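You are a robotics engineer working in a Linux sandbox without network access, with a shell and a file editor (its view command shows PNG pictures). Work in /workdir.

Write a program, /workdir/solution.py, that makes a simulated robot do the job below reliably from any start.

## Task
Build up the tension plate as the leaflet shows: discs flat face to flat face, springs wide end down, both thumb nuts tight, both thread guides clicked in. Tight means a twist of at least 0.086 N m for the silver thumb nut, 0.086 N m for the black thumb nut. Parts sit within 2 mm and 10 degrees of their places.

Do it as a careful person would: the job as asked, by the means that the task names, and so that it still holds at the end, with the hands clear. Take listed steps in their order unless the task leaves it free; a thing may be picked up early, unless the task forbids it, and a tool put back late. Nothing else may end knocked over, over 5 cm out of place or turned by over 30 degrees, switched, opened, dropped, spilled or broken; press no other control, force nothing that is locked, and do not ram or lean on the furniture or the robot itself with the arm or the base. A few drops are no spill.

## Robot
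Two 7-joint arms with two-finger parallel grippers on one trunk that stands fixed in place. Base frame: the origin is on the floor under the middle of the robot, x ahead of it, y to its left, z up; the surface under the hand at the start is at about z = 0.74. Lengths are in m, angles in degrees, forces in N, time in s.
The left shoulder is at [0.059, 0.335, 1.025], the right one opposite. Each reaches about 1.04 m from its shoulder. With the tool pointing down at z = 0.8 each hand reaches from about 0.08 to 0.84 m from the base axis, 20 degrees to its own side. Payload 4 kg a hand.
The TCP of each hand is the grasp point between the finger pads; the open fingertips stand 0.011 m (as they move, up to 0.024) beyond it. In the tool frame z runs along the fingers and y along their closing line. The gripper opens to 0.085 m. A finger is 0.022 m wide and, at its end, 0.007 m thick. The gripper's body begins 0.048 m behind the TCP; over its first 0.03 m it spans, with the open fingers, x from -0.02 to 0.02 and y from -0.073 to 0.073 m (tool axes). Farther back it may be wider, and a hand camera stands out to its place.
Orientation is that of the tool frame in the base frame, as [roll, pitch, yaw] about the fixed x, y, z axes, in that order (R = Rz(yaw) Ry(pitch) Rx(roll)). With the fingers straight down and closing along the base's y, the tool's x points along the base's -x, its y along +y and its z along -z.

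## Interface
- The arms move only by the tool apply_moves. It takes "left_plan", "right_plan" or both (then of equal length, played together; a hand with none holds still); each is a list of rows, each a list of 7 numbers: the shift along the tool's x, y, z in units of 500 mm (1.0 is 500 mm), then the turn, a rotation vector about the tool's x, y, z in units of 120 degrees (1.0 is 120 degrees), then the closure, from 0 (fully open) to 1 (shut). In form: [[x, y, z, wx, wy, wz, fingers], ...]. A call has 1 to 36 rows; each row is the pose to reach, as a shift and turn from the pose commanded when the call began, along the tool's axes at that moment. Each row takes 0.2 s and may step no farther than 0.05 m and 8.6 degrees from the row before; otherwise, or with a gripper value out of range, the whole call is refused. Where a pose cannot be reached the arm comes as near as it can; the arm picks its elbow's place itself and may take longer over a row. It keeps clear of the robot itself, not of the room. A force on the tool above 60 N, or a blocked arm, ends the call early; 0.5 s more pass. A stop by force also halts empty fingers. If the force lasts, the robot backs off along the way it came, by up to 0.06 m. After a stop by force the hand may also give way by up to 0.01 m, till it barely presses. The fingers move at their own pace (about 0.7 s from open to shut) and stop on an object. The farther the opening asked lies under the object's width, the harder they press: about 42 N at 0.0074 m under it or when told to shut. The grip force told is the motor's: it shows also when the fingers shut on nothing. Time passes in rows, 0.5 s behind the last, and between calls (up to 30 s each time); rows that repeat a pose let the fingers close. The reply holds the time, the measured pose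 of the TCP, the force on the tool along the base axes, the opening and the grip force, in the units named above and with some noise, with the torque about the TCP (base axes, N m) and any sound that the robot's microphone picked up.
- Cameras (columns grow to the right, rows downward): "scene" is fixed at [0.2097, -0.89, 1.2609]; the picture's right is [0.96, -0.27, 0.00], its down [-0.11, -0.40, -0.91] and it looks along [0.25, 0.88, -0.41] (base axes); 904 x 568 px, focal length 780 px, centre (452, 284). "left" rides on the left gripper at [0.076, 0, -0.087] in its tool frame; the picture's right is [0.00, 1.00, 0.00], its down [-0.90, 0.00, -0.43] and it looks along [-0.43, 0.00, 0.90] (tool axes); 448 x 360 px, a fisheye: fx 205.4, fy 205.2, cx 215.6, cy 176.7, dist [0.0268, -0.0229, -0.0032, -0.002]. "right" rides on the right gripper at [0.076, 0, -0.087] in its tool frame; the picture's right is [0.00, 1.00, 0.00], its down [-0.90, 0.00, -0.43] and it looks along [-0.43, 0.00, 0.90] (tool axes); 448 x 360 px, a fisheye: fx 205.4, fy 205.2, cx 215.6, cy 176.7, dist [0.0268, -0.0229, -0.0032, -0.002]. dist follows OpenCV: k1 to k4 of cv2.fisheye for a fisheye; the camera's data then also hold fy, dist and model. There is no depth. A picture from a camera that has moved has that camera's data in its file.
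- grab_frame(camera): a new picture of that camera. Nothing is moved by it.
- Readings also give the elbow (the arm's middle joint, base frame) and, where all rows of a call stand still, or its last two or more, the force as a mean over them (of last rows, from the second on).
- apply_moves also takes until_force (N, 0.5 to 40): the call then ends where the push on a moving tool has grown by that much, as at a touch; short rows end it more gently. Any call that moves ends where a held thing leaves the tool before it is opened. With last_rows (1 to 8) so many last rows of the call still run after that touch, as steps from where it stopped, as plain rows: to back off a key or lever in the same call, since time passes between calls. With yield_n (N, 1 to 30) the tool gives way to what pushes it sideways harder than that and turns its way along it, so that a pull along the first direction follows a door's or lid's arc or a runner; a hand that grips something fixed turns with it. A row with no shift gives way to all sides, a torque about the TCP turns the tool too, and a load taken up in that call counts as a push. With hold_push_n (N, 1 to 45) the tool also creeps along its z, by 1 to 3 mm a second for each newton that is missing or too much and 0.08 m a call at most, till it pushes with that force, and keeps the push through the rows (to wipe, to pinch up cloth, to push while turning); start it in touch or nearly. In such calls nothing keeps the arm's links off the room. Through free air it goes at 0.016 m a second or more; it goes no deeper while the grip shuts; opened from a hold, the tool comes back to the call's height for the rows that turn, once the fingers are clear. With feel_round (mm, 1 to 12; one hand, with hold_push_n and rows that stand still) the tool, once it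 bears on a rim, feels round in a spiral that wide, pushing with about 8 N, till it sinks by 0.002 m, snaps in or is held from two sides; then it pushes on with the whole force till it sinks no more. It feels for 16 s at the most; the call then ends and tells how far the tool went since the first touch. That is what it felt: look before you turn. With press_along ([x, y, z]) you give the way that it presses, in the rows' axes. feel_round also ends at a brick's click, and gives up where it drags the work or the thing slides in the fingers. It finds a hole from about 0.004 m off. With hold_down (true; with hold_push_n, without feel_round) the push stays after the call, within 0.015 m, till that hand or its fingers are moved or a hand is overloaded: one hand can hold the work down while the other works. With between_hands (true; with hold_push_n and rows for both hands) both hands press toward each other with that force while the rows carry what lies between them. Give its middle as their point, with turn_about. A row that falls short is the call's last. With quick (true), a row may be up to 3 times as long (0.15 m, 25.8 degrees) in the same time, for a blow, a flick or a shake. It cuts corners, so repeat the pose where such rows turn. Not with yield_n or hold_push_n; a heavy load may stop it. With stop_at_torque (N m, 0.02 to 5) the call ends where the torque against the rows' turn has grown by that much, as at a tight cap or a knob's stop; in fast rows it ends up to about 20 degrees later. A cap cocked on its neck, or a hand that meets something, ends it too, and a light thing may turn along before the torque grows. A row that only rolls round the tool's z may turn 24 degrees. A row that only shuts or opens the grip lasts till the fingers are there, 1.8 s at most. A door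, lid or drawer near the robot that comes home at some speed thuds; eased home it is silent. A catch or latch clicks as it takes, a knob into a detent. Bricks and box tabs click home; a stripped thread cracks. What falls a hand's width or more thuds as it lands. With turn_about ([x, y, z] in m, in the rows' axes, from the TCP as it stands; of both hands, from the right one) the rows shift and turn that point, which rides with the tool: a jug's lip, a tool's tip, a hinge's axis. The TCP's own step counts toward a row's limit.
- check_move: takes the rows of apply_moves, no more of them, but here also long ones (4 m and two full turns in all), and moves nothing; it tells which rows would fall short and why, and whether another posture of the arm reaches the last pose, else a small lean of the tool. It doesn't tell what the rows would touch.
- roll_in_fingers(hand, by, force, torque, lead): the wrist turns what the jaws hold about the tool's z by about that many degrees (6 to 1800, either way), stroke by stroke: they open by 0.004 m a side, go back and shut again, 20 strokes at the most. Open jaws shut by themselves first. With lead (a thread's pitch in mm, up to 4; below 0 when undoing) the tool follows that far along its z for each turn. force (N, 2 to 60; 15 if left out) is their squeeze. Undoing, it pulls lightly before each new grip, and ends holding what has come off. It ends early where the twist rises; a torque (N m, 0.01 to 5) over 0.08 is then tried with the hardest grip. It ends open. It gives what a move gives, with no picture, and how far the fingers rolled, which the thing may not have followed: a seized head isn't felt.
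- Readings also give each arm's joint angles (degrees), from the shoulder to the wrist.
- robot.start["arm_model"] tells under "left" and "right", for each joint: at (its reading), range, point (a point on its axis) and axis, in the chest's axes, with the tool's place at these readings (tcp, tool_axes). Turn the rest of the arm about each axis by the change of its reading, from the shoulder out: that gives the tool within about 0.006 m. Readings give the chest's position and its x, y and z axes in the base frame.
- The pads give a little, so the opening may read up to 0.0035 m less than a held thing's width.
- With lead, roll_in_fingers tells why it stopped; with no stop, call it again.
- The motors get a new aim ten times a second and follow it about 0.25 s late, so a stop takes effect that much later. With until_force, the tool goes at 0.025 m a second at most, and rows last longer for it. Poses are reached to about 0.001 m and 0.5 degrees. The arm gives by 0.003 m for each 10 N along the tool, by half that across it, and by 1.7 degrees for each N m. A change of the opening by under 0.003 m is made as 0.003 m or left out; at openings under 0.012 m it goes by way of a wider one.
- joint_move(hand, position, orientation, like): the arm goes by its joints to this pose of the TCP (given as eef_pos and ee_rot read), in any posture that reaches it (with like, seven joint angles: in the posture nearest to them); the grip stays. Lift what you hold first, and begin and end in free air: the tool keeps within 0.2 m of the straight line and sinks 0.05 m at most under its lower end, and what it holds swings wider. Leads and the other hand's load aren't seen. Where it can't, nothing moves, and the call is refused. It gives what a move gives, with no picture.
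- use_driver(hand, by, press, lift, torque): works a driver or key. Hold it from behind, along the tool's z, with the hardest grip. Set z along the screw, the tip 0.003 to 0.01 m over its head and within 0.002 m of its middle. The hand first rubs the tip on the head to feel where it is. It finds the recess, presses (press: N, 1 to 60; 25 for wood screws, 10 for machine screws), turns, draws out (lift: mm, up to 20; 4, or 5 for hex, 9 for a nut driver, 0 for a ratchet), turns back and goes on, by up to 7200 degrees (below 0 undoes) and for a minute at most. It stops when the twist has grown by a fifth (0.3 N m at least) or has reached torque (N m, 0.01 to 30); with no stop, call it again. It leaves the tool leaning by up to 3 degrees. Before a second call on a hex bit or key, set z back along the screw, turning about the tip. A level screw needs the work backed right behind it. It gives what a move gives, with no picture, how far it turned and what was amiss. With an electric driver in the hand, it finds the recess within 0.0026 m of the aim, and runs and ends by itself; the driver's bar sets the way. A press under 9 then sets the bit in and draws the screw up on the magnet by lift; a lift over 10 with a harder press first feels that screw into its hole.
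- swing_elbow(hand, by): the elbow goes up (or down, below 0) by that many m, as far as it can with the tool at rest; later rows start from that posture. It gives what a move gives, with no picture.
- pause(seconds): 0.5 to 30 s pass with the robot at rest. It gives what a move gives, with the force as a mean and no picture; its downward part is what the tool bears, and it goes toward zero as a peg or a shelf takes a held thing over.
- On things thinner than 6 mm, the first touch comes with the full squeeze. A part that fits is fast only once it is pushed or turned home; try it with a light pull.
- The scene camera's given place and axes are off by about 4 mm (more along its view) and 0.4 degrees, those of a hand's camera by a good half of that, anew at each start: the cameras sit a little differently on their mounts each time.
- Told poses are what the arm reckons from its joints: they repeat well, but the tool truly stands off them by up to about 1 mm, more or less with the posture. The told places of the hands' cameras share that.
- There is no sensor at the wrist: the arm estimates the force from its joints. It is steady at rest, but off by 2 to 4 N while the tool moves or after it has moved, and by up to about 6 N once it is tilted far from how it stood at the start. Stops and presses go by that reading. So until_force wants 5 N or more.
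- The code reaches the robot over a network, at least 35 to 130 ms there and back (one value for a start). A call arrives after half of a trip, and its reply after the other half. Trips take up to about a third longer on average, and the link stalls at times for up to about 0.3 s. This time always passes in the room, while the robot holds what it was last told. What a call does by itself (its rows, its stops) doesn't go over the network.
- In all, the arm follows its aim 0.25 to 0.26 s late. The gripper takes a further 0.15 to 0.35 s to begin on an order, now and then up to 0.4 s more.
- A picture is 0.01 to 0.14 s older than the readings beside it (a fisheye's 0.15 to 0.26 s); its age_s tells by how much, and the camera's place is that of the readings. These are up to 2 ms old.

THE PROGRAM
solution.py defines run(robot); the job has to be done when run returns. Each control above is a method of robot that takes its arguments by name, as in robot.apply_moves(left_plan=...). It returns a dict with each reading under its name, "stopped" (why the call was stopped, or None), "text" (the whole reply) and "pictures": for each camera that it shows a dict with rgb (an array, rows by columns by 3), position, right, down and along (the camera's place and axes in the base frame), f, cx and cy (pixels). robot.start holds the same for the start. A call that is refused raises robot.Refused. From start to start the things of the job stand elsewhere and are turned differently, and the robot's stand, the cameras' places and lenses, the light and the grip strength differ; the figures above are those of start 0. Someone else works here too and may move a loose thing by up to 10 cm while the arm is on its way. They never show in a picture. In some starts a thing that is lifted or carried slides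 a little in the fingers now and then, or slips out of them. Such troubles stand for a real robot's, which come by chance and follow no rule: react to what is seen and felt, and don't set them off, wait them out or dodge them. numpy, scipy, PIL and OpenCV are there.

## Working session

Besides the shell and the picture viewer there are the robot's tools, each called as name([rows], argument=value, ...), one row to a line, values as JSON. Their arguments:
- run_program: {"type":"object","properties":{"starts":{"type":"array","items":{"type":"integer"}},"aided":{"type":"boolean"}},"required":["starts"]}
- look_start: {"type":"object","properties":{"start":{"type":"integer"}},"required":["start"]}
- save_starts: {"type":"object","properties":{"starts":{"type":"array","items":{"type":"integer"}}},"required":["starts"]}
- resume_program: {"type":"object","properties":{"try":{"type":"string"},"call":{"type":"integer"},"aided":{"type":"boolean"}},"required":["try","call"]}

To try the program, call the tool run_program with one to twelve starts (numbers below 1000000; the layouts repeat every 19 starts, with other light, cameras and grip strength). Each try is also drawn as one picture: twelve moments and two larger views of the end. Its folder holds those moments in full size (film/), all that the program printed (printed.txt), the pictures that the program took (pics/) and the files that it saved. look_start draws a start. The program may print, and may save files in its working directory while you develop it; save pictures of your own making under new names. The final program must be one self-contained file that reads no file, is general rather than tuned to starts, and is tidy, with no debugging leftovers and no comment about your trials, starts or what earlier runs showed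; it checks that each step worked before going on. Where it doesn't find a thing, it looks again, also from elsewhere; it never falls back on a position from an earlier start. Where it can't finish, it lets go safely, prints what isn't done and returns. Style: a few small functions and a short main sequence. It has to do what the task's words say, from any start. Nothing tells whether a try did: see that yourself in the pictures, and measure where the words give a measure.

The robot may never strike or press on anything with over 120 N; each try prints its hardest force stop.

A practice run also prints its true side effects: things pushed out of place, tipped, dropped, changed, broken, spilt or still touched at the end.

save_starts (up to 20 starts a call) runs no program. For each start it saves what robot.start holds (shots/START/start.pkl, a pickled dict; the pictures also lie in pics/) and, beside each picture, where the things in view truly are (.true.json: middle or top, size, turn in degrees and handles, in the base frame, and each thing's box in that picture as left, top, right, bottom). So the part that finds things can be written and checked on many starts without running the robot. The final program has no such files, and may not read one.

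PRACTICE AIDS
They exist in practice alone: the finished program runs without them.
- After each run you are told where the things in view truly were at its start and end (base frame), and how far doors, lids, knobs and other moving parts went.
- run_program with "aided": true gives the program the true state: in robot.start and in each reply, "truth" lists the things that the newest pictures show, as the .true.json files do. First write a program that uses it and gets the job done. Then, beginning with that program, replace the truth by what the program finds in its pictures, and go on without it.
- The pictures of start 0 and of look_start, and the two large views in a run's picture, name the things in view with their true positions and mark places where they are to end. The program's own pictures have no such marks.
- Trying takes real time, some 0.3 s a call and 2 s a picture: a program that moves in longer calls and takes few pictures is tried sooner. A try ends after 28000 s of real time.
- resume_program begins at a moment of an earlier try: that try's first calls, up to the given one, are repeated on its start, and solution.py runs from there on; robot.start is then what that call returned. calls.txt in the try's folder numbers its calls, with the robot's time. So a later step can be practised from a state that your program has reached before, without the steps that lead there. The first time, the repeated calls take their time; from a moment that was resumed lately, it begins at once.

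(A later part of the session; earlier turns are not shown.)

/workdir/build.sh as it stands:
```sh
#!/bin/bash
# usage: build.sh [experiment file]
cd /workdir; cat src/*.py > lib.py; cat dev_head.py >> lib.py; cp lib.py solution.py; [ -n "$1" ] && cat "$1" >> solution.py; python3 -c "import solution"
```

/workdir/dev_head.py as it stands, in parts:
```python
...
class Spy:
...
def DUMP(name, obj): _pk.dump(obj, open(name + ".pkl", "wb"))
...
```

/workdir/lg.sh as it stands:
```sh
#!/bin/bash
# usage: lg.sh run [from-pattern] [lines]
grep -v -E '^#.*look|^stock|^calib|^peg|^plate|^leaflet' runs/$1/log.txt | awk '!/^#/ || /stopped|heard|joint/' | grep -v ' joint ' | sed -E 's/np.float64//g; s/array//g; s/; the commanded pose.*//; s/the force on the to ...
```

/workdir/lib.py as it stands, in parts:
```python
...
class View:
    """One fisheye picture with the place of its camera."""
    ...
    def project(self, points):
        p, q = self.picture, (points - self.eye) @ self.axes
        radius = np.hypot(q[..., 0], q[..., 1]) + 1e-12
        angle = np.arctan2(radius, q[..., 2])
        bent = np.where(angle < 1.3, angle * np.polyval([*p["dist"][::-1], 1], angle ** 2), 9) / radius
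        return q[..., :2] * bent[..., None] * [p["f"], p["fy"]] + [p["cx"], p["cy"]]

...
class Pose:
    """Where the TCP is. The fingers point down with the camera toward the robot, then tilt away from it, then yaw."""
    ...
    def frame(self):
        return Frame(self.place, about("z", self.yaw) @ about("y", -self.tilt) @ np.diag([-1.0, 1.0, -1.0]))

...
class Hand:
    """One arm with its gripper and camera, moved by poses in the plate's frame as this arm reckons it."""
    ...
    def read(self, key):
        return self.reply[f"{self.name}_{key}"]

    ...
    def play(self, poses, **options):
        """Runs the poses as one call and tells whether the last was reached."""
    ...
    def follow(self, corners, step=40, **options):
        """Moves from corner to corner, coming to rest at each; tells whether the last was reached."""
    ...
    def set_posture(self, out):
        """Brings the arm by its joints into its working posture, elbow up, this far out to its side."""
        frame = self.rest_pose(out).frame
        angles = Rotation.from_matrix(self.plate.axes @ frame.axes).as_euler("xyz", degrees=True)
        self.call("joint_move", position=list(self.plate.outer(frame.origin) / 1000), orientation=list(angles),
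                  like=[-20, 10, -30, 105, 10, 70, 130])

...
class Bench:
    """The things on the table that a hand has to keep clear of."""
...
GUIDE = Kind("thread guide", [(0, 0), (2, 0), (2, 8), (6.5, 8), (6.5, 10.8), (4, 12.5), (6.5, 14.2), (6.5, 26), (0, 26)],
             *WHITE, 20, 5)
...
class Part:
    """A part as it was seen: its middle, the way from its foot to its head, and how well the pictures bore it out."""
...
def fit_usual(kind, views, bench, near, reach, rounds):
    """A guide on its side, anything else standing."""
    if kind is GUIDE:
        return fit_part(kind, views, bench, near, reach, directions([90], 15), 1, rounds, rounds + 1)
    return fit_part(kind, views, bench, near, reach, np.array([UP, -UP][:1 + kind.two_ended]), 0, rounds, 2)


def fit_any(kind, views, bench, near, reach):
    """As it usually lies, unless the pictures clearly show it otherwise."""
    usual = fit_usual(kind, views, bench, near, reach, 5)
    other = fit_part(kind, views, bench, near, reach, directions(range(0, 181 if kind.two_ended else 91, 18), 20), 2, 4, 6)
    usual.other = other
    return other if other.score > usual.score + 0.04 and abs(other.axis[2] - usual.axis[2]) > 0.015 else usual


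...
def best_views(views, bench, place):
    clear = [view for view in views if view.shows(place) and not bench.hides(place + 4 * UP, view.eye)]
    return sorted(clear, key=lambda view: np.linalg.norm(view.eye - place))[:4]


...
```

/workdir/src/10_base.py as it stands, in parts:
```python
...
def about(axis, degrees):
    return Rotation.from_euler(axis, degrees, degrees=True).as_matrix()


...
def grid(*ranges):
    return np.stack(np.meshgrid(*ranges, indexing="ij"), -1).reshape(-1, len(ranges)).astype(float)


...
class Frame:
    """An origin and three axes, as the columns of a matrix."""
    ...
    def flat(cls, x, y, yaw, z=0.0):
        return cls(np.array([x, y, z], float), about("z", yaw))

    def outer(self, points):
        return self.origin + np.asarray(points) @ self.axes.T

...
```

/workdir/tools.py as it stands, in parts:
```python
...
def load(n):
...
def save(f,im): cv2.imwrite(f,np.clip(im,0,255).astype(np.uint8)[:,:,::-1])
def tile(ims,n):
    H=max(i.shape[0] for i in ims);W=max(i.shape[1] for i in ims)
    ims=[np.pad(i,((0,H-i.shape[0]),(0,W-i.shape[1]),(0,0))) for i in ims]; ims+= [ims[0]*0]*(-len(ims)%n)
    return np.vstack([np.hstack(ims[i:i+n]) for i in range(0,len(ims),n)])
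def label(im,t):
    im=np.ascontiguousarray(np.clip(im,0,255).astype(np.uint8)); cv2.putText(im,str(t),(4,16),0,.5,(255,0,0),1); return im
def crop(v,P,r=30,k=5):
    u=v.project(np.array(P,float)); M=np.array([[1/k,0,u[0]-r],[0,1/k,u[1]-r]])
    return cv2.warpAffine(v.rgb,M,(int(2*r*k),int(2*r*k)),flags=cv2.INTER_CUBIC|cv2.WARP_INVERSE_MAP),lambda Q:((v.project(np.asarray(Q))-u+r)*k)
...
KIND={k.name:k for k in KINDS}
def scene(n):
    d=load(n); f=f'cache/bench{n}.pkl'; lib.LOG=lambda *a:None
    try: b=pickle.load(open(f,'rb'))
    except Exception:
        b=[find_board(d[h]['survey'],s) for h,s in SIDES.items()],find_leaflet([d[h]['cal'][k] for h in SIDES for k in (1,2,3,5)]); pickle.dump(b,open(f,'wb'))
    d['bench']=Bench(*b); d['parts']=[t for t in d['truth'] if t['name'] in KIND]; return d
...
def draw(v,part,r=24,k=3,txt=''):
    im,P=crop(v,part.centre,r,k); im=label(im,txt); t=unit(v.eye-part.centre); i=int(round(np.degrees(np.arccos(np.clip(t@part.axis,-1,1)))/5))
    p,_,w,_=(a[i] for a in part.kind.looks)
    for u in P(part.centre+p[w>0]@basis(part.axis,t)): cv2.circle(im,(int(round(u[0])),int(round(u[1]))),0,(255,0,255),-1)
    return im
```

```bash
cd /workdir && df -h . | tail -1; du -sh runs; free -m; cat /sys/fs/cgroup/memory.max /sys/fs/cgroup/memory.events 2>/dev/null; grep -B4 "out of reach" runs/013_start17/log.txt | cut -c1-220; cat >> tools.py <<'E'
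def kept(run,tag):
    for f in sorted(glob.glob(f'runs/{run}/k*_{tag}.pkl')):
        d=pickle.load(open(f,'rb')); V=[]
        for p,t,e,a in d['views']:
            v=View(p,t,np.zeros(6),Frame.flat(0,0,0)); v.eye,v.axes=e,a; V.append(v)
        d['views']=V; d['file']=f; yield d
def run_bench(run):
    b,l=pickle.load(open(glob.glob(f'runs/{run}/k*_bench.pkl')[0],'rb'))['info']
    return Bench([Frame(*x) for x in b],Frame(l[0],l[1]@about('y',-20)))
def run_origin(run):
    import re
    x=[l for l in open(f'runs/{run}/log.txt') if l.startswith('calib left')][-1]; o=np.array(re.findall(r'\[([^\]]*)\]',x)[1].split(),float)
    return np.array([round((o[0]+20)/50)*50-20,round(o[1]/50)*50,740.])
E
cat > t11.py <<'E'
from tools import *
ims=[]
for run,ks in (('013_start0',(0,1)),('013_start3',(0,1)),('013_start11',(0,1)),('013_start15',(0,))):
    L=[d for d in kept(run,'close') if d['info'][0]=='thread guide']
    for k in ks:
        d=L[k]; name,g,c,a,s=d['info']; p=Part(GUIDE,c,a)
        ims+=[draw(v,p,30,3,f'{run[9:]} {s:.2f}') if i%2 else label(crop(v,c,30,3)[0],'') for v in d['views'] for i in (0,1)]
save('v/g.png',tile(ims,8))
E
python3 t11.py
```

```text
/dev/vda        252G  3.5G   78G   5% /
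2.0G	runs
               total        used        free      shared  buff/cache   available
Mem:            3984         351        2865          13         994        3633
Swap:              0           0           0
#380 t=655.5 joint r n=0  [0.3195, -0.3999, 1.0001] [179.9, -0.1, 159.8] F [0.7, 0.2, 1.7] w 0.0848 0.1 j [-4, -2, 11, 118, 0, 64, 175] stops so far: 1, the hardest at 60 N
#381 check_move {} every row is in reach
grip left Grip(pose=Pose(place=array([-89.98, -16.78,  27.51]), yaw=np.float64(89.99999999999999), tilt=25), width=np.float64(13.0), opening=27, way=array([-0.  , -0.42,  0.91]))
#382 t=660.6 apply l n=21  [0.4388, -0.0278, 0.8466] [179.8, 25.3, -90.2] F [-0.2, -0.6, 3.3] w 0.0256 0.0 j [60, 54, 17, 64, 3, 82, 42] stops so far: 1, the hardest at 60 N
TROUBLE the left hand did not get there (out of reach)
```

View /workdir/v/g.png

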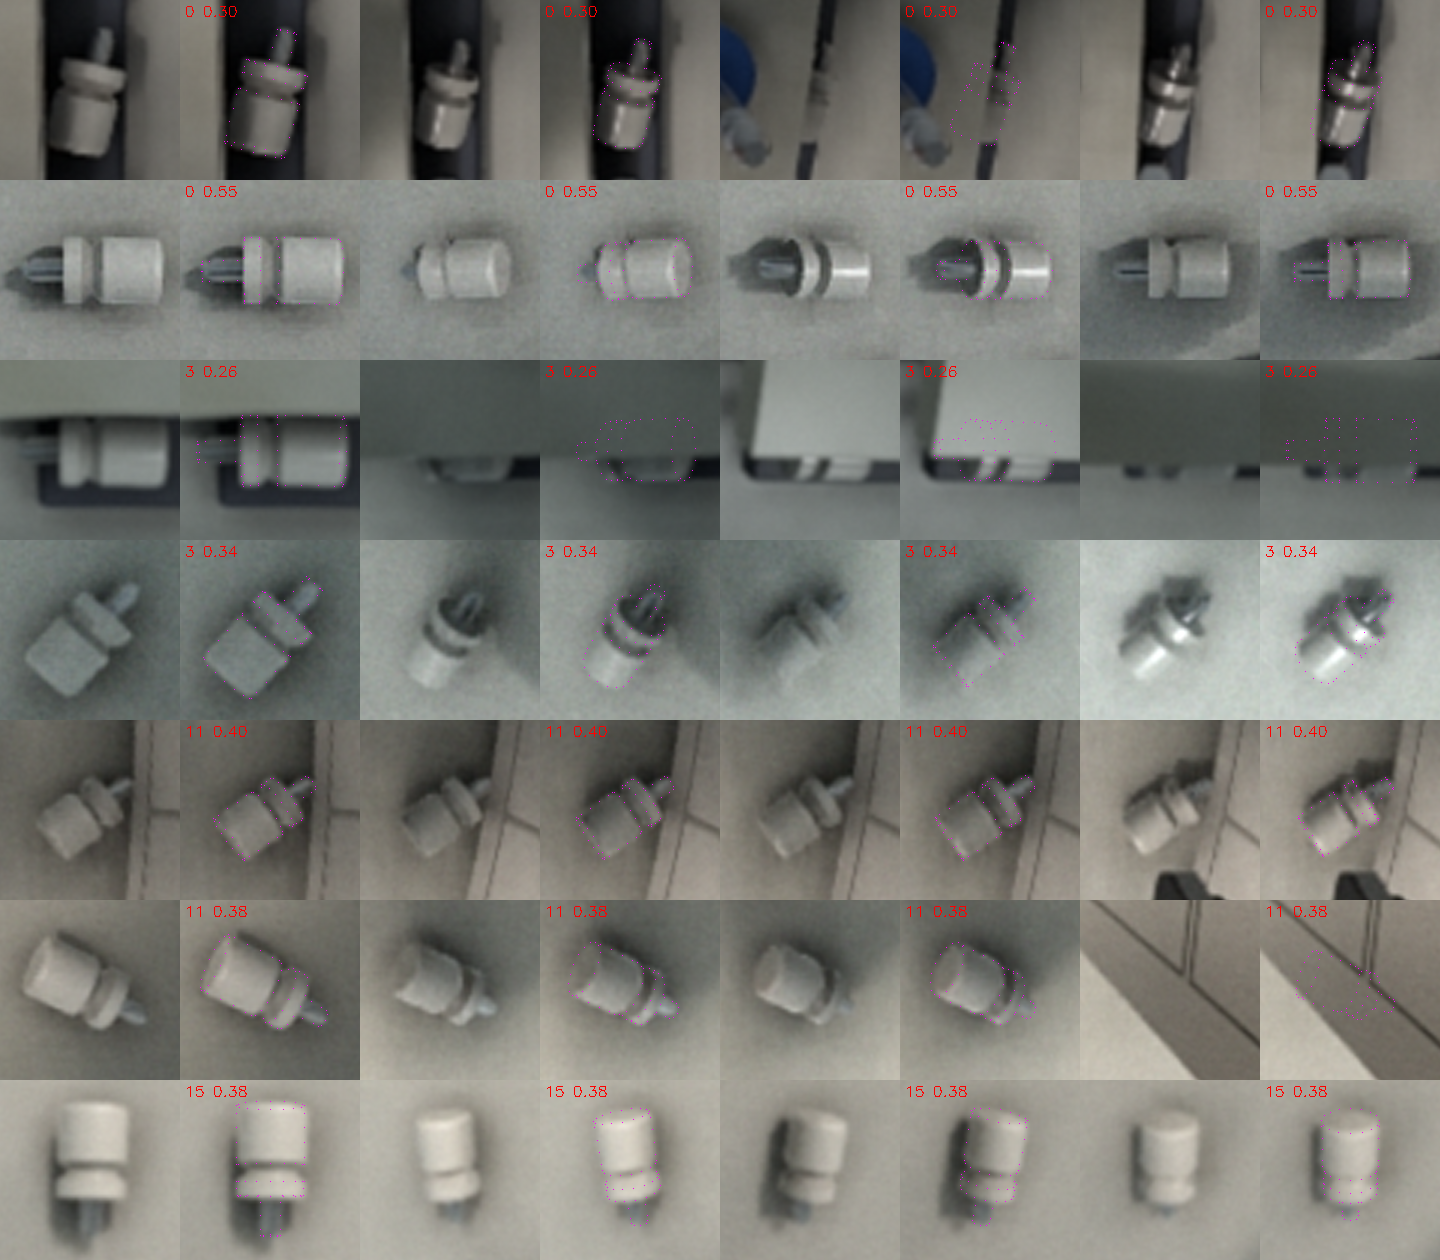

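```bash
cd /workdir && ./lg.sh 013_start15 | tail -12; ./lg.sh 013_start18 | grep -A8 "black thumb nut at" | head; cat > t12.py <<'E'
from tools import *
# fit every true part from the survey and cache it
for n in map(int,sys.argv[1:]):
    d=scene(n); B=d['bench']; V=d['views']+d['cal']; out=[]
    for t in d['parts']:
        k=KIND[t['name']]; W=best_views(V,B,t['c'])
        p=fit_any(k,W,B,t['c'],3) if t['tilt'] not in (0,180) and k is not GUIDE else fit_usual(k,W,B,t['c'],3,3)
        out.append((k.name,p.centre,p.axis,p.score,t['c'],t['tilt'],t.get('turn')))
        if t['tilt'] not in (0,180) and k is not GUIDE: print(n,out[-1])
    pickle.dump(out,open(f'cache/parts{n}.pkl','wb'))
E
(python3 t12.py 0 1 2 3 4 5 6 7 8 9 > o1 2>&1 &  python3 t12.py 10 11 12 13 14 15 16 17 18 > o2 2>&1; wait); sleep 5; cat o1 o2
```

```text
any grip left None
TROUBLE there is no room to take the thread guide
===== thread guide at the right hole
inspect thread guide [ 28.43 395.02 6.5 ] -> [ 28.43 394.96 6.5 ] [-0.01 -1. 0. ] 0.38
inspect thread guide [ 29.79 379.98 6.5 ] -> [ 28.19 386.9 13.15] [ 0.09 -0.12 0.99] 0.30
inspect thread guide [ 164.8 -168.72 6.5 ] -> [ 171.66 -165.78 14.32] [ 0.58 0.05 -0.81] 0.04
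inspect thread guide [-23.1 -87.11 40.5 ] -> [-20.43 -84.01 40.5 ] [-0.11 0.99 0. ] 0.07
inspect thread guide [ 30.42 412.76 6.5 ] -> [ 29.29 407.8 6.5 ] [-0.09 -1. 0. ] 0.16
grip left None
any grip left None
TROUBLE there is no room to take the thread guide
END cpu 130.86
===== black thumb nut at the main post
inspect black thumb nut [56.11 40.28 8.5 ] -> [52.82 39.8 13.95] [0.77 0.02 0.64] 0.39
inspect black thumb nut [-39.5 -67.5 16.5] -> [-40.78 -59.54 23.54] [ 0.95 0. -0.31] 0.12
inspect black thumb nut [43. 33.31 16.5 ] -> [51.61 37.19 16.5 ] [ 0. 0. -1.] 0.14
Traceback (most recent call last):
 File "solution.py", line 1214, in run
 try: _run(Spy(robot))
 ~~~~^^^^^^^^^^^^
 File "solution.py", line 1172, in run
5 ('black thumb nut', array([ -20.2 , -238.1 ,   13.49]), array([ 0.68, -0.24,  0.7 ]), np.float64(0.5064395212047186), array([ -20., -238.,   12.]), 47, None)
10 ('black thumb nut', array([  13.27, -168.42,   11.31]), array([ 0.31, -0.02,  0.95]), np.float64(0.5984839911496143), array([  13., -169.,   11.]), 17, None)
17 ('silver thumb nut', array([-57.61,  71.61,  12.19]), array([-0.96, -0.  , -0.27]), np.float64(0.3980321023853397), array([-58.,  72.,  10.]), 90, None)
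18 ('black thumb nut', array([53.48, 39.78, 14.42]), array([0.84, 0.08, 0.53]), np.float64(0.41167139989247453), array([53., 40., 12.]), 52, None)
```

```bash
cd /workdir && python3 - <<'E'
from tools import *
import re
last=None
for d in sorted([*kept('013_start18','close'),*kept('013_start18','post')],key=lambda d:d['file']):
    t=[(x['centre'],x.get('turn',x.get('yaw'))) for x in d['truth'] if x['name']=='leaflet']
    if t and t!=last: print(d['file'],d['info'] if isinstance(d['info'],int) else d['info'][:2],t); last=t
E
tail -60 runs/013_start18/log.txt | grep -E '^#.*apply|^inspect' | cut -c1-150; grep leaflet runs/013_start18/log.txt
```

```text
runs/013_start18/k003_post.pkl 0 [([0.584, -0.05, 0.887], -90.0)]
runs/013_start18/k009_close.pkl ('thread guide', array([-90.17,   0.07,   6.  ])) [([0.587, -0.055, 0.887], -91.0)]
#663 t=1211.3 apply l n=5  [0.4451, -0.0091, 0.7991] [-180.0, 0.0, -90.0] F [-1.9, 0.9, 1.2] w 0.0852 0.0 j [52, 44, 17, 92, -16, 47, 62] 
inspect black thumb nut [56.11 40.28  8.5 ] -> [52.82 39.8  13.95] [0.77 0.02 0.64] 0.39
#665 t=1216.8 apply l n=21  [0.3189, 0.3997, 0.9993] [-179.7, 0.1, -159.7] F [-1.4, -1.1, 1.7] w 0.0852 0.0 j [24, -4, 37, 119, 2, 64, 172] 
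#666 t=1217.8 apply l n=2  [0.3189, 0.3997, 0.9994] [-179.7, 0.1, -159.7] F [-1.4, -1.0, 1.7] w 0.0852 0.1 j [24, -4, 37, 119, 2, 64, 172] 
#668 t=1224.8 apply r n=21  [0.3148, -0.1444, 0.8047] [179.9, 0.5, 15.3] F [1.3, -0.7, 0.5] w 0.0852 0.1 j [48, 27, 16, 130, -17, 26, -3] 
#669 t=1226.4 apply r n=5  [0.3143, -0.1171, 0.784] [-179.9, 0.0, 0.0] F [1.1, 0.1, -0.1] w 0.0852 0.1 j [53, 31, 18, 128, -24, 23, -15] 
#671 t=1228.3 apply r n=6  [0.3607, -0.183, 0.7842] [-179.9, 0.0, 0.0] F [0.7, -0.3, -0.2] w 0.0852 0.0 j [38, 31, 16, 128, -22, 24, -4] 
#673 t=1230.5 apply r n=8  [0.3605, -0.0517, 0.7839] [179.9, 0.0, 0.0] F [0.3, -0.2, -0.8] w 0.0852 0.1 j [56, 37, 19, 114, -22, 33, -22] 
#675 t=1232.4 apply r n=6  [0.371, -0.1174, 0.7843] [-180.0, 0.0, 0.0] F [0.8, 0.1, -1.3] w 0.0852 0.1 j [47, 34, 18, 120, -21, 29, -14] 
inspect black thumb nut [-39.5 -67.5  16.5] -> [-40.78 -59.54  23.54] [ 0.95  0.   -0.31] 0.12
#677 t=1237.9 apply r n=21  [0.3346, -0.3193, 0.9652] [-179.9, 0.0, 114.4] F [1.0, -0.5, -1.5] w 0.0852 0.0 j [19, 1, 18, 122, 0, 57, 113] 
#678 t=1240.3 apply r n=9  [0.3204, -0.3999, 1.0002] [-180.0, -0.2, 160.1] F [1.2, 0.8, 0.1] w 0.0852 0.1 j [12, -3, 26, 118, 1, 65, 174] 
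#680 t=1246.7 apply l n=19  [0.4168, 0.0377, 0.7964] [-180.0, 0.5, -45.3] F [-0.3, 0.2, 2.0] w 0.0852 0.0 j [52, 40, 20, 102, -20, 41, 24] 
#682 t=1251.0 apply l n=18  [0.3261, -0.0409, 0.7846] [-180.0, -0.2, -44.7] F [-0.5, 1.1, 1.1] w 0.0852 0.1 j [67, 41, 19, 104, -21, 38, 9] 
#684 t=1255.2 apply l n=18  [0.477, 0.0517, 0.8294] [179.9, -0.2, -44.7] F [0.5, -0.3, 1.5] w 0.0852 0.1 j [47, 41, 22, 93, -19, 50, 27] 
#686 t=1259.5 apply l n=18  [0.4326, -0.0156, 0.7989] [-180.0, 0.0, -44.8] F [-1.4, -0.4, 1.6] w 0.0852 0.2 j [55, 44, 20, 93, -19, 47, 18] 
inspect black thumb nut [43.   33.31 16.5 ] -> [51.61 37.19 16.5 ] [ 0.  0. -1.] 0.14
leaflet [90.25  0.5   0.47] 0.3684951411560178
```

View /workdir/runs/013_start18/film.png

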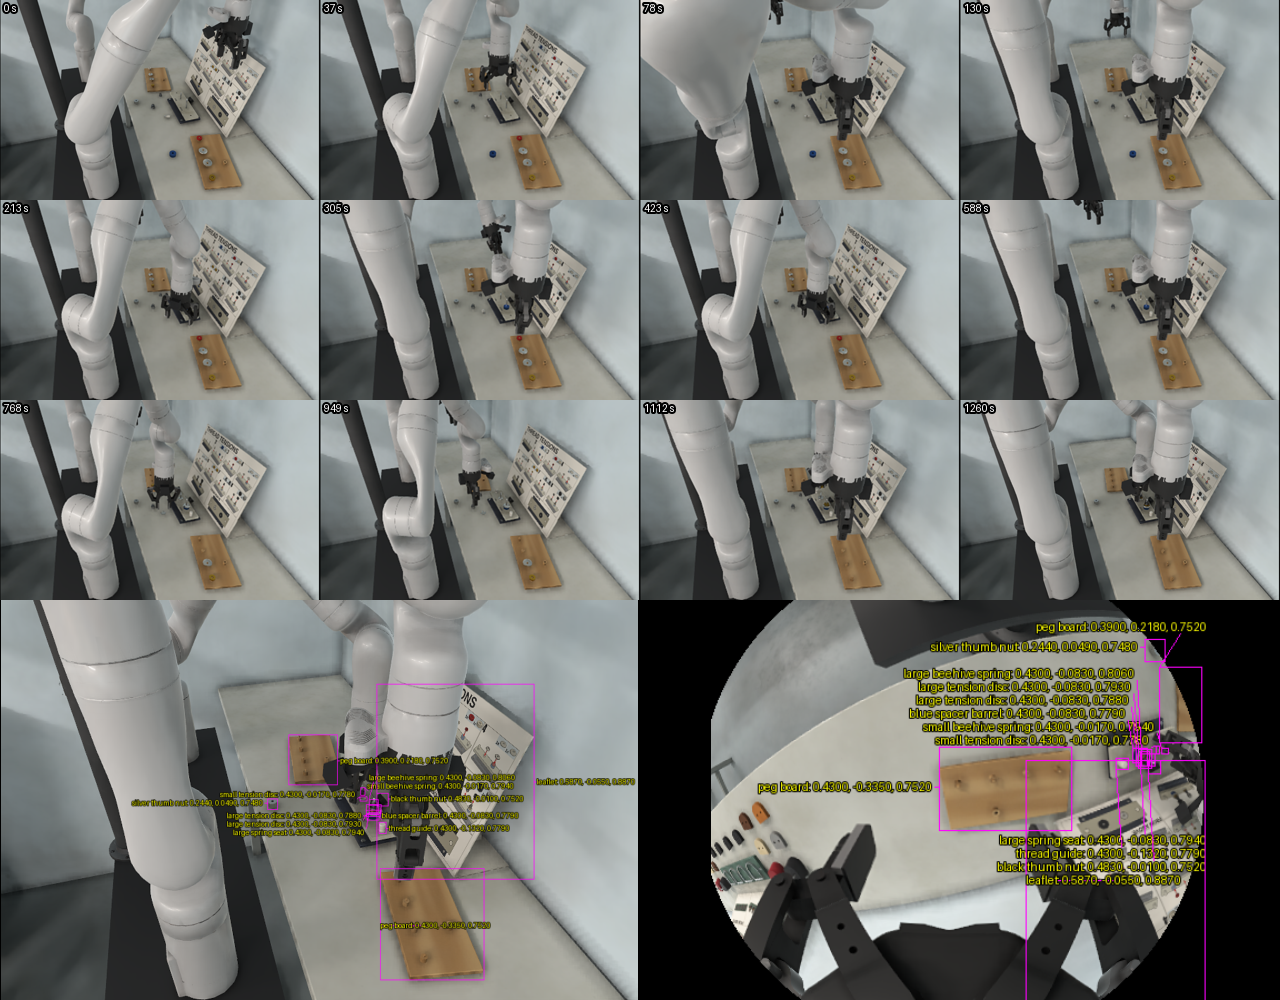

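```bash
cd /workdir && awk '/===== thread guide at the right/{p=1} p' runs/013_start18/log.txt | grep -v ' look ' | sed -E 's/np.float64//g; s/array//g' | head -62 | cut -c1-170; python3 - <<'E'
from tools import *
for d in list(kept('013_start18','close'))[:8]: print(d['file'],[(x['centre']) for x in d['truth'] if x['name']=='leaflet'])
E
```

```text
===== thread guide at the right hole
#123 t=211.0 apply r n=10  [0.2942, -0.1341, 0.7849] [-179.9, -0.1, 45.0] F [0.9, -0.4, -0.1] w 0.0852 0.1 j [52, 30, 16, 133, -24, 20, 30] 
#125 t=212.8 apply r n=6  [0.3727, -0.148, 0.7843] [-179.9, -0.1, 45.1] F [0.9, 0.1, -1.7] w 0.0852 0.2 j [42, 33, 16, 122, -20, 27, 35] 
#127 t=215.3 apply r n=8  [0.2809, -0.055, 0.784] [-179.9, -0.1, 45.1] F [0.0, -0.6, -1.1] w 0.0852 0.1 j [64, 33, 18, 124, -22, 26, 16] 
#129 t=217.2 apply r n=6  [0.3482, -0.0804, 0.7846] [-179.9, 0.0, 45.1] F [-0.2, -0.3, -0.8] w 0.0852 0.1 j [54, 35, 19, 119, -23, 30, 26] 
inspect thread guide [-82.41 -30.82   6.5 ] -> [-82.43 -31.33   6.5 ] [ 0.88 -0.48  0.  ] 0.46
grip right None
#131 check_move {} every row is in reach
any grip right Grip(pose=Pose(place=([-76.29, -34.7 ,  25.94]), yaw=(-28.74074074074074), tilt=0), width=(13.0), opening=27, way=([-0., -0.,  1.]))
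#132 t=224.0 apply r n=21  [0.3542, -0.0834, 0.8789] [-179.9, 0.1, 151.1] F [0.1, -0.7, -0.7] w 0.0264 0.0 j [37, 23, -3, 112, 2, 45, 109] 
#133 t=225.8 apply r n=6  [0.3542, -0.0845, 0.7907] [-179.9, 0.1, 151.1] F [0.7, -1.0, -0.9] w 0.0264 0.0 j [38, 34, -2, 118, 2, 29, 109] 
#134 t=228.6 apply r n=11 {'until_force': 9} [0.3547, -0.0843, 0.7657] [-179.9, 0.1, 151.1] F [-0.2, -0.3, -0.2] w 0.0264 0.1 j [38, 37, -2, 118, 3, 25, 109] 
#135 t=230.1 apply r n=3  [0.3548, -0.0842, 0.7659] [-179.9, 0.1, 151.1] F [-0.2, -0.1, 0.0] w 0.0129 32.4 j [38, 37, -2, 118, 3, 25, 109] 
width 12.9 13.0
#136 t=232.3 apply r n=8  [0.3544, -0.084, 0.7904] [-179.9, 0.1, 151.1] F [-0.2, -0.8, -0.6] w 0.0129 32.1 j [38, 34, -2, 118, 3, 29, 109] 
#137 check_move {} every row is in reach
#138 t=237.4 apply r n=21  [0.3473, -0.064, 0.879] [-179.9, 0.1, 34.9] F [0.2, -0.4, -1.0] w 0.0129 31.7 j [63, 25, 28, 112, -16, 47, 8] 
#139 t=242.2 apply r n=21  [0.3401, -0.043, 0.7755] [-179.8, 0.1, -89.7] F [0.2, 0.4, -1.3] w 0.0129 31.8 j [79, 45, 50, 116, -52, 43, -86] 
#140 t=243.3 apply r n=3  [0.3402, -0.043, 0.7755] [-179.8, 0.1, -89.7] F [0.1, 0.3, -1.0] w 0.0129 32.4 j [79, 45, 50, 116, -52, 43, -86] 
#141 t=245.3 apply r n=7 {'until_force': 9} [0.3401, -0.0426, 0.7662] [-179.8, 0.1, -89.7] F [0.3, -1.1, 0.9] w 0.0129 31.9 j [78, 46, 48, 116, -54, 42, -85] 
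#142 t=246.9 apply r n=3  [0.3401, -0.0427, 0.7662] [-179.8, 0.1, -89.7] F [0.3, -0.7, -0.4] w 0.0207 0.0 j [78, 46, 48, 117, -54, 42, -85] 
#143 t=249.5 apply r n=10  [0.3401, -0.0427, 0.8153] [-179.8, 0.0, -90.2] F [0.0, -1.0, -0.9] w 0.0207 0.0 j [82, 41, 54, 115, -46, 48, -92] 
#144 t=254.3 apply r n=21  [0.33, -0.2206, 0.94] [-179.9, 0.0, 35.1] F [1.0, -0.7, -1.4] w 0.0207 0.0 j [59, 6, 41, 123, -5, 52, 21] 
#145 t=258.6 apply r n=19  [0.3198, -0.3998, 1.0] [-179.8, 0.1, 160.0] F [0.7, -0.7, -0.6] w 0.0207 0.0 j [52, -8, 61, 119, 8, 65, 166] 
#146 t=262.0 joint r n=0  [0.3196, -0.4002, 1.0006] [-179.9, 0.2, 160.1] F [0.6, -0.3, 0.6] w 0.0207 0.0 j [4, -3, 19, 118, 1, 64, 174] 
#147 t=267.3 apply l n=21  [0.2647, -0.0271, 0.7938] [-179.8, 0.4, -8.0] F [-1.5, -1.0, 1.7] w 0.0852 0.1 j [74, 36, 20, 112, -21, 35, -32] 
#148 t=268.7 apply l n=4  [0.2629, -0.0495, 0.784] [180.0, 0.0, 0.1] F [-0.8, -0.4, 1.7] w 0.0852 0.2 j [77, 39, 23, 110, -25, 36, -39] 
#150 t=270.6 apply l n=6  [0.3092, -0.1139, 0.7835] [180.0, 0.0, 0.1] F [-1.3, -2.3, 2.5] w 0.0852 0.1 j [75, 46, 23, 93, -24, 46, -41] 
#152 t=272.9 apply l n=8  [0.3092, 0.0157, 0.7842] [180.0, 0.0, 0.1] F [0.3, -0.8, 1.2] w 0.0852 0.0 j [66, 37, 21, 115, -23, 32, -29] 
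#154 t=274.7 apply l n=6  [0.3393, -0.0492, 0.7838] [180.0, 0.0, 0.1] F [-2.1, 1.7, 2.0] w 0.0852 0.0 j [68, 43, 23, 101, -24, 41, -33] 
inspect thread guide [-90.17   0.07   6.  ] -> [-87.59  -0.17   6.5 ] [0.03 1.   0.  ] 0.40
#156 t=281.4 apply l n=21  [0.5014, 0.2932, 0.8793] [180.0, 0.0, -90.1] F [-0.3, 1.9, 1.7] w 0.0852 0.0 j [10, 29, 8, 102, -5, 50, 90] 
#157 t=283.6 apply l n=8  [0.5371, 0.2934, 0.7845] [-179.9, 0.0, -90.1] F [1.1, -0.7, 1.7] w 0.0852 0.0 j [9, 42, 7, 99, -8, 39, 92] 
#159 t=285.4 apply l n=6  [0.5317, 0.2476, 0.7845] [-179.9, 0.0, -90.1] F [-1.3, 1.7, 1.3] w 0.0852 0.1 j [14, 42, 7, 99, -8, 39, 87] 
#161 t=287.1 apply l n=5  [0.5224, 0.248, 0.7846] [-179.9, 0.0, -90.1] F [-1.5, 0.8, 0.5] w 0.0852 0.0 j [15, 41, 7, 101, -8, 38, 87] 
#163 t=288.8 apply l n=5  [0.5374, 0.2176, 0.7997] [-179.9, 0.0, -90.0] F [-2.2, -1.0, 1.2] w 0.0852 0.1 j [18, 41, 8, 96, -7, 43, 83] 
inspect thread guide [168.   266.83   6.49] -> [167.97 267.12   6.49] [-0.66 -0.76  0.  ] 0.51
grip left None
#165 check_move {} every row is in reach
any grip left Grip(pose=Pose(place=([162.8 , 271.61,  25.53]), yaw=(139.06172839506172), tilt=-40), width=(26.0), opening=40, way=([-0.49,  0.42,  0.77]))
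#166 t=304.7 apply l n=21  [0.5053, 0.2331, 0.8789] [-179.9, -19.9, -40.7] F [0.4, 0.6, 2.0] w 0.0405 0.0 j [8, 23, 6, 117, -32, 27, 64] 
#167 t=307.5 apply l n=10  [0.5796, 0.2326, 0.784] [-180.0, -39.9, -40.9] F [0.4, 2.0, 2.7] w 0.0405 0.0 j [-41, 62, -55, 120, -46, -19, 106] 
#168 t=310.3 apply l n=11 {'until_force': 9} [0.5918, 0.2226, 0.7646] [-180.0, -39.9, -40.9] F [1.1, 1.0, 3.2] w 0.0405 0.0 j [-39, 65, -55, 118, -44, -20, 105] 
#169 t=311.9 apply l n=3  [0.5915, 0.2224, 0.7651] [179.9, -40.0, -40.9] F [0.5, -0.2, 4.6] w 0.0261 31.7 j [-39, 65, -55, 118, -44, -20, 105] 
width 26.1 26.0
#170 t=314.0 apply l n=8  [0.5798, 0.2332, 0.7834] [180.0, -39.9, -40.9] F [-1.6, 1.1, 3.3] w 0.0261 32.1 j [-41, 62, -55, 120, -45, -18, 105] 
#171 check_move {} every row is in reach
#172 t=319.5 apply l n=21  [0.3642, 0.1061, 0.8792] [-179.9, -0.1, -102.4] F [-1.0, -0.6, 1.8] w 0.0261 31.5 j [35, 22, -1, 114, 0, 44, 66] 
#173 t=323.5 apply l n=17  [0.2835, -0.0495, 0.775] [-179.9, 0.1, -179.7] F [0.9, 0.9, 2.0] w 0.0261 31.7 j [48, 41, -16, 107, 19, 34, 103] 
#174 t=325.5 apply l n=7 {'until_force': 9} [0.2829, -0.05, 0.7655] [-179.9, 0.1, -179.7] F [0.2, 0.7, 4.5] w 0.0261 31.6 j [49, 42, -16, 107, 19, 33, 103] 
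#175 t=327.1 apply l n=3  [0.2829, -0.05, 0.7644] [-179.9, 0.1, -179.7] F [0.1, 0.5, 3.2] w 0.0336 0.0 j [49, 42, -16, 107, 20, 33, 102] 
#176 t=329.6 apply l n=10  [0.2825, -0.0499, 0.815] [-179.9, 0.1, -179.7] F [-2.3, -0.5, -0.4] w 0.0336 0.0 j [47, 37, -19, 105, 17, 40, 104] 
#177 t=334.0 apply l n=19  [0.3206, 0.4002, 1.0005] [179.9, -0.2, -160.0] F [-0.9, 1.4, 1.2] w 0.0336 0.1 j [-10, -2, 5, 117, 0, 65, 175] 
#178 t=334.8 joint l n=0  [0.3199, 0.4005, 0.9995] [179.9, -0.2, -160.0] F [-0.7, 1.5, 1.3] w 0.0336 0.0 j [-10, -2, 5, 118, 0, 64, 175] 
#179 t=339.5 apply r n=19  [0.2371, -0.1029, 0.7851] [-179.9, 0.0, 45.2] F [1.1, -0.2, 0.1] w 0.0849 0.1 j [60, 28, 11, 136, -18, 17, 12] 
#181 t=341.4 apply r n=6  [0.3154, -0.1171, 0.7844] [-179.9, 0.0, 45.2] F [1.4, -1.2, -1.1] w 0.0849 0.1 j [49, 31, 12, 128, -17, 23, 23] 
#183 t=343.7 apply r n=8  [0.2237, -0.025, 0.7848] [-179.9, 0.0, 45.2] F [0.2, -1.1, -0.5] w 0.0849 0.1 j [72, 32, 15, 125, -19, 25, 3] 
#185 t=345.5 apply r n=6  [0.2905, -0.0509, 0.7847] [-179.9, 0.0, 44.7] F [1.0, -1.0, -0.8] w 0.0849 0.1 j [60, 33, 14, 122, -17, 26, 12] 
inspect thread guide [-139.66   -0.41    6.  ] -> [-141.15   -0.59    6.5 ] [0.03 1.   0.  ] 0.49
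#187 check_move {} every row is in reach
grip right Grip(pose=Pose(place=([-140.68,   13.99,   27.5 ]), yaw=(-91.85185185185185), tilt=25), width=(13.0), opening=27, way=([0.01, 0.42, 0.91]))
#188 t=349.2 apply r n=11  [0.2905, -0.0246, 0.7893] [-179.7, 25.0, 88.0] F [-0.2, -0.7, -1.4] w 0.0273 0.0 j [69, 46, 12, 96, 4, 60, 26] 
runs/013_start18/k002_close.pkl []
runs/013_start18/k004_close.pkl [[0.584, -0.05, 0.887]]
runs/013_start18/k005_close.pkl [[0.584, -0.05, 0.887]]
runs/013_start18/k006_close.pkl []
runs/013_start18/k007_close.pkl []
runs/013_start18/k009_close.pkl [[0.587, -0.055, 0.887]]
runs/013_start18/k010_close.pkl [[0.587, -0.055, 0.887]]
runs/013_start18/k011_close.pkl []
```

```bash
cd /workdir && cat > solution.py <<'E'
def run(robot):
    r=robot.grab_frame(camera="scene")
    print([t["centre"] for t in r["truth"] if t["name"]=="leaflet"])
E
```

```text
(no output)
```

resume_program(try="013_start18", call=164, aided=true)

```text
start 18: the program ran to its end; ended at 289 s after 1 calls; force stops 0; side effects: none; picture: runs/014_start18/film.png
truly, at the start (base frame, m): white felt washer middle [0.374, 0.306, 0.762], turned 80.0 degrees; small tension disc middle [0.365, 0.251, 0.759], turned 80.0 degrees; small tension disc middle [0.356, 0.196, 0.762], turned 80.0 degrees; small spring seat middle [0.346, 0.141, 0.762], turned 80.0 degrees; small beehive spring middle [0.366, 0.073, 0.747], turned 36.0 degrees; blue spacer barrel middle [0.304, -0.275, 0.745], turned -161.0 degrees; red felt washer middle [0.416, -0.247, 0.762], turned 79.0 degrees; large tension disc middle [0.406, -0.302, 0.759], turned 79.0 degrees; large tension disc middle [0.395, -0.357, 0.762], turned 79.0 degrees; large spring seat middle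 [0.384, -0.412, 0.762], turned 79.0 degrees; large beehive spring middle [0.308, -0.002, 0.749], turned -85.0 degrees; silver thumb nut middle [0.244, 0.049, 0.748], turned 65.0 degrees; thread guide middle [0.597, 0.217, 0.747], turned -131.0 degrees; black thumb nut middle [0.483, -0.01, 0.752], turned -100.0 degrees; thread guide middle [0.347, -0.081, 0.747], turned -27.0 degrees; leaflet middle [0.584, -0.05, 0.887], turned -90.0 degrees
truly, at the end (base frame, m): white felt washer middle [0.374, 0.306, 0.762], turned 80.0 degrees; small tension disc middle [0.365, 0.251, 0.759], turned 80.0 degrees; small tension disc middle [0.356, 0.196, 0.762], turned 80.0 degrees; small spring seat middle [0.346, 0.141, 0.762], turned 80.0 degrees; small beehive spring middle [0.366, 0.073, 0.747], turned 36.0 degrees; blue spacer barrel middle [0.43, -0.083, 0.779], turned -159.0 degrees; red felt washer middle [0.416, -0.247, 0.762], turned 79.0 degrees; large tension disc middle [0.406, -0.302, 0.759], turned 79.0 degrees; large tension disc middle [0.395, -0.357, 0.762], turned 79.0 degrees; large spring seat middle [0.384, -0.412, 0.762], turned 79.0 degrees; large beehive spring middle [0.308, -0.002, 0.749], turned -85.0 degrees; silver thumb nut middle [0.244, 0.049, 0.748], turned 65.0 degrees; thread guide middle [0.597, 0.217, 0.747], turned -131.0 degrees; black thumb nut middle [0.483, -0.01, 0.752], turned -100.0 degrees; thread guide middle [0.343, -0.05, 0.747], turned 1.0 degrees; peg board middle [0.39, 0.218, 0.752], turned -100.0 degrees
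[]
```

View /workdir/runs/014_start18/film.png

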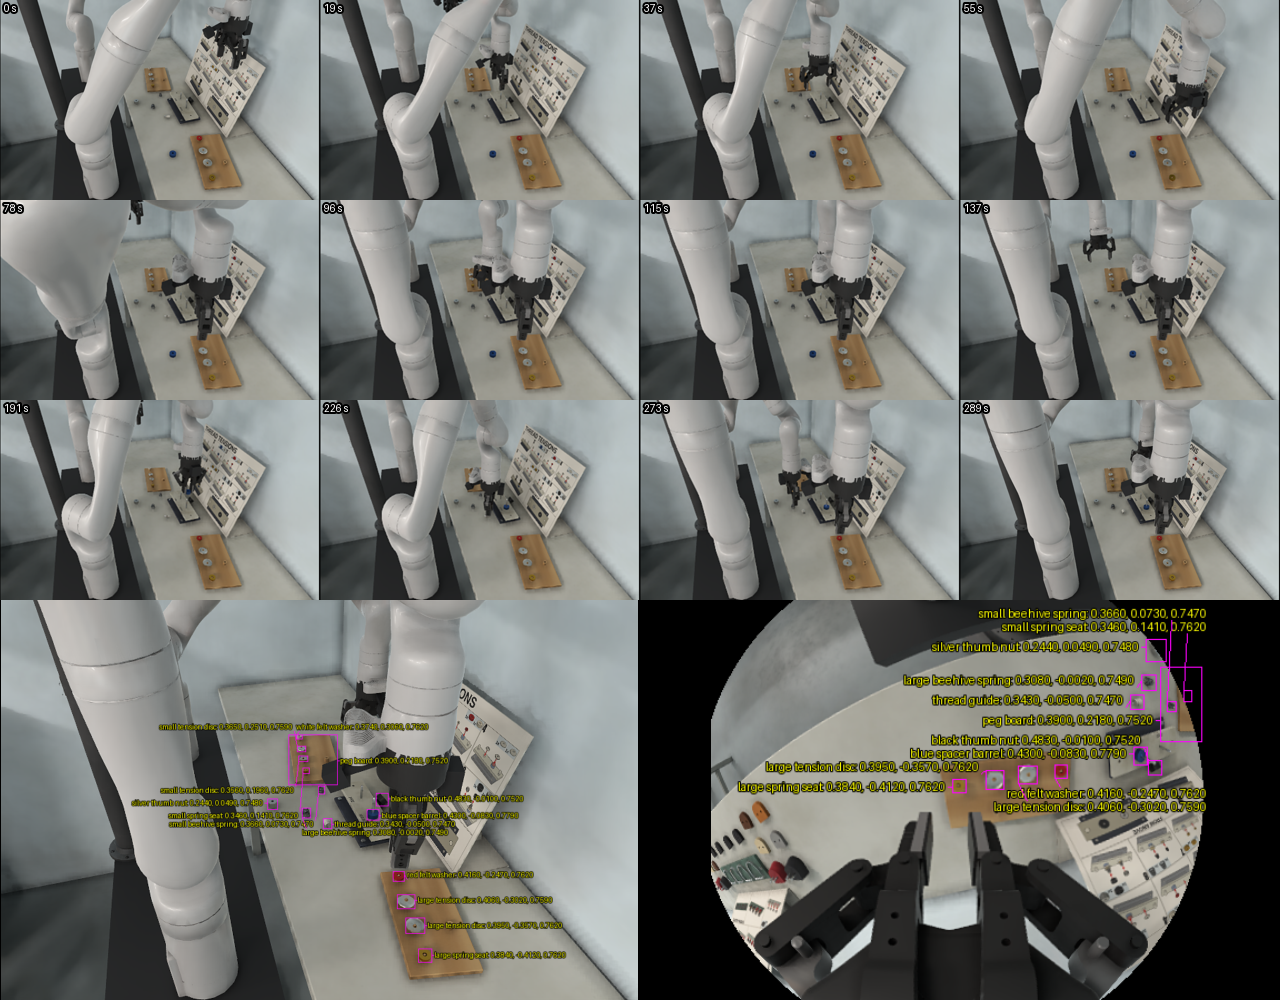

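```bash
cd /workdir && ls runs/014_start18/film runs/013_start18/film runs/013_start18/pics | head -40; python3 - <<'E'
import cv2,glob,numpy as np
for r in ('014','013'):
    F=sorted(glob.glob(f'runs/{r}_start18/film/*.*')); ims=[cv2.imread(f,0) for f in F]
    H,W=ims[0].shape; s=W/904
    ref=cv2.imread(sorted(glob.glob('runs/013_start18/film/*.*'))[0],0)[int(230*s):int(300*s),int(680*s):int(730*s)]
    for f,im in zip(F,ims):
        if im.shape!=(H,W): continue
        m=cv2.matchTemplate(im,ref,cv2.TM_CCOEFF_NORMED); print(f[-22:],np.unravel_index(m.argmax(),m.shape),round(float(m.max()),2))
E
```

```text
runs/013_start18/film:
00_0s.png
01_37s.png
02_78s.png
03_130s.png
04_213s.png
05_305s.png
06_423s.png
07_588s.png
08_768s.png
09_949s.png
10_1112s.png
11_1260s.png

runs/013_start18/pics:
000_left.json
000_left.png
000_right.json
000_right.png
000_scene.json
000_scene.png
006_right.json
006_right.png
007_left.json
007_left.png
012_right.json
012_right.png
014_right.json
014_right.png
017_right.json
017_right.png
019_right.json
019_right.png
022_right.json
022_right.png
024_right.json
024_right.png
027_right.json
027_right.png
029_right.json
start18/film/00_0s.png (np.int64(162), np.int64(481)) 1.0
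tart18/film/01_19s.png (np.int64(162), np.int64(481)) 0.98
tart18/film/02_37s.png (np.int64(162), np.int64(481)) 0.98
tart18/film/03_55s.png (np.int64(170), np.int64(388)) 0.54
tart18/film/04_78s.png (np.int64(162), np.int64(481)) 0.97
tart18/film/05_96s.png (np.int64(162), np.int64(481)) 0.95
art18/film/06_115s.png (np.int64(162), np.int64(481)) 0.94
art18/film/07_137s.png (np.int64(162), np.int64(481)) 0.94
art18/film/08_191s.png (np.int64(162), np.int64(481)) 0.98
art18/film/09_226s.png (np.int64(162), np.int64(481)) 0.98
art18/film/10_273s.png (np.int64(162), np.int64(481)) 0.95
art18/film/11_289s.png (np.int64(163), np.int64(483)) 0.94
start18/film/00_0s.png (np.int64(162), np.int64(481)) 1.0
tart18/film/01_37s.png (np.int64(162), np.int64(481)) 0.98
tart18/film/02_78s.png (np.int64(162), np.int64(481)) 0.97
art18/film/03_130s.png (np.int64(162), np.int64(481)) 0.94
art18/film/04_213s.png (np.int64(162), np.int64(481)) 0.97
art18/film/05_305s.png (np.int64(163), np.int64(483)) 0.94
art18/film/06_423s.png (np.int64(163), np.int64(483)) 0.96
art18/film/07_588s.png (np.int64(163), np.int64(483)) 0.93
art18/film/08_768s.png (np.int64(163), np.int64(483)) 0.96
art18/film/09_949s.png (np.int64(163), np.int64(483)) 0.96
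rt18/film/10_1112s.png (np.int64(163), np.int64(483)) 0.93
rt18/film/11_1260s.png (np.int64(163), np.int64(483)) 0.94
```

```bash
cd /workdir && python3 - <<'E'
from tools import *
d=list(kept('013_start18','close'))[3]; print(d['file']); B=run_bench('013_start18'); ims=[]
for v in d['views']:
    im=cv2.resize(v.rgb,None,fx=1.5,fy=1.5).copy()
    P=B.leaflet.frame.outer(np.vstack([grid([0],[210],range(0,300,5)),grid([0],range(0,211,5),[0])]))
    for u in v.project(P): cv2.circle(im,(int(u[0]*1.5),int(u[1]*1.5)),1,(255,0,0),-1)
    ims.append(im); print(v.eye)
save('v/l.png',tile(ims,2))
E
```

```text
runs/013_start18/k006_close.pkl
[104.5  267.69 134.11]
[ 99.32 222.2  134.21]
[ 89.63 222.52 134.01]
[104.77 191.79 149.41]
```

View /workdir/v/l.png

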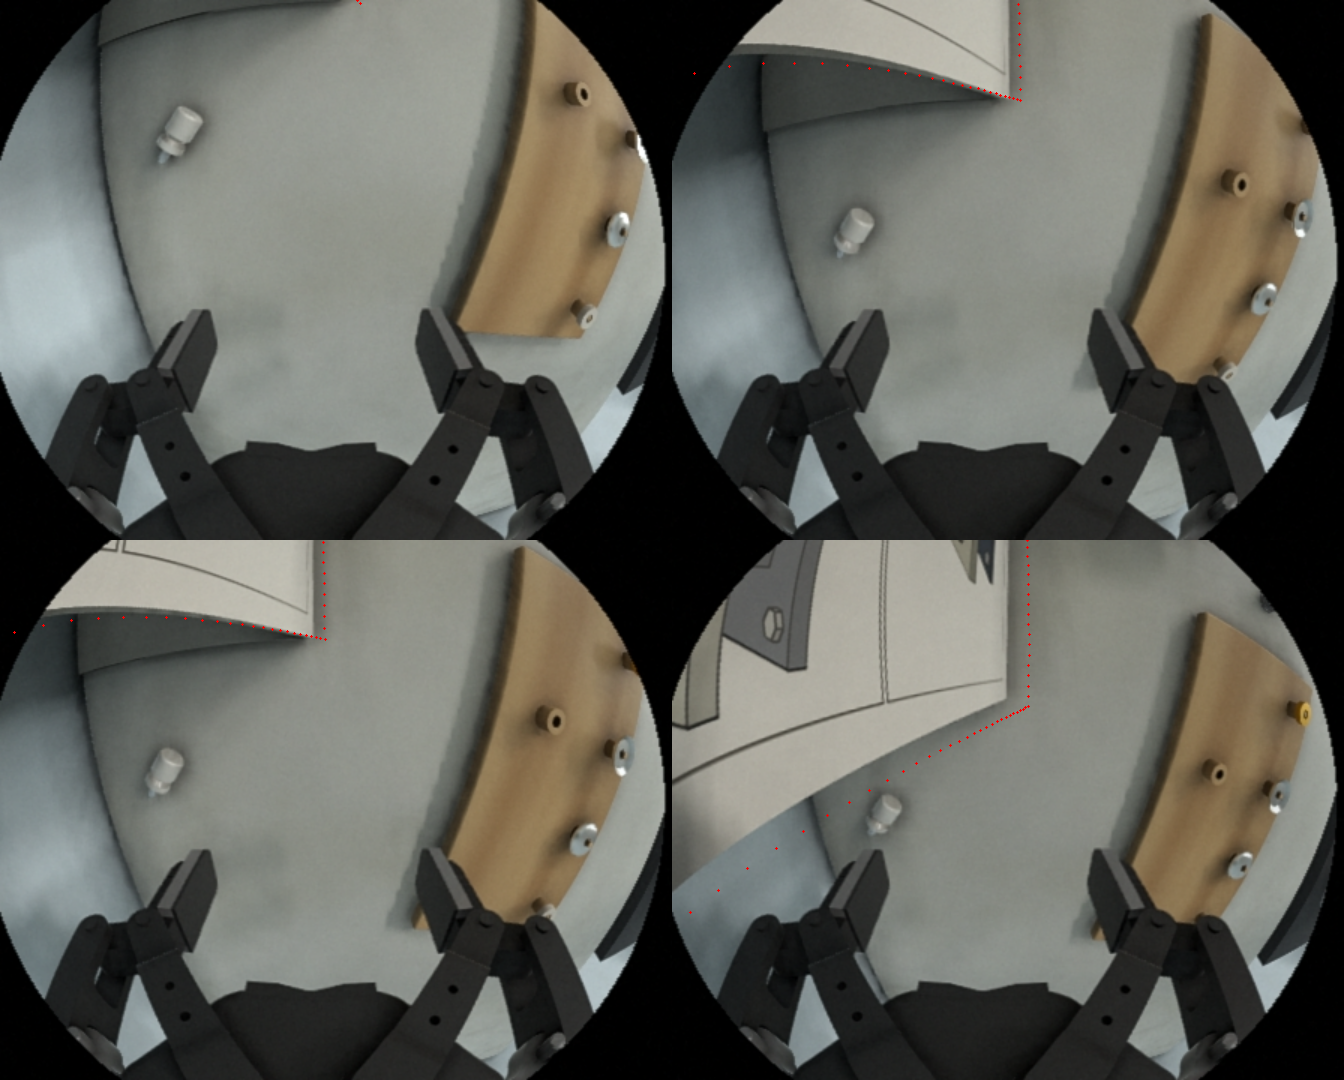

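```bash
cd /workdir && cat > solution.py <<'E'
E
cat > exp4.py <<'E'
def run(robot):
    robot=Spy(robot); R,L=Hand(robot,'right'),Hand(robot,'left'); out=[]
    R.set_posture(400); L.set_posture(300)
    # the right hand is photographed by the left hand's camera and the scene camera at several yaws
    L.follow([Pose(np.array([-100,170,330.]),-10,0)]); L.follow([Pose(np.array([-100,200,330.]),-10,0)])
    for yaw in (0,-90,-180,-270):
        R.follow([Pose(np.array([-150,-520,230.]),yaw)]); R.play([R.pose]*2)
        p=robot.grab_frame(camera='scene')['pictures']['scene']; out.append((p,R.read('eef_pos'),R.read('ee_rot')))
    DUMP('hand',out)
E
./build.sh exp4.py
```

```text
(no output)
```

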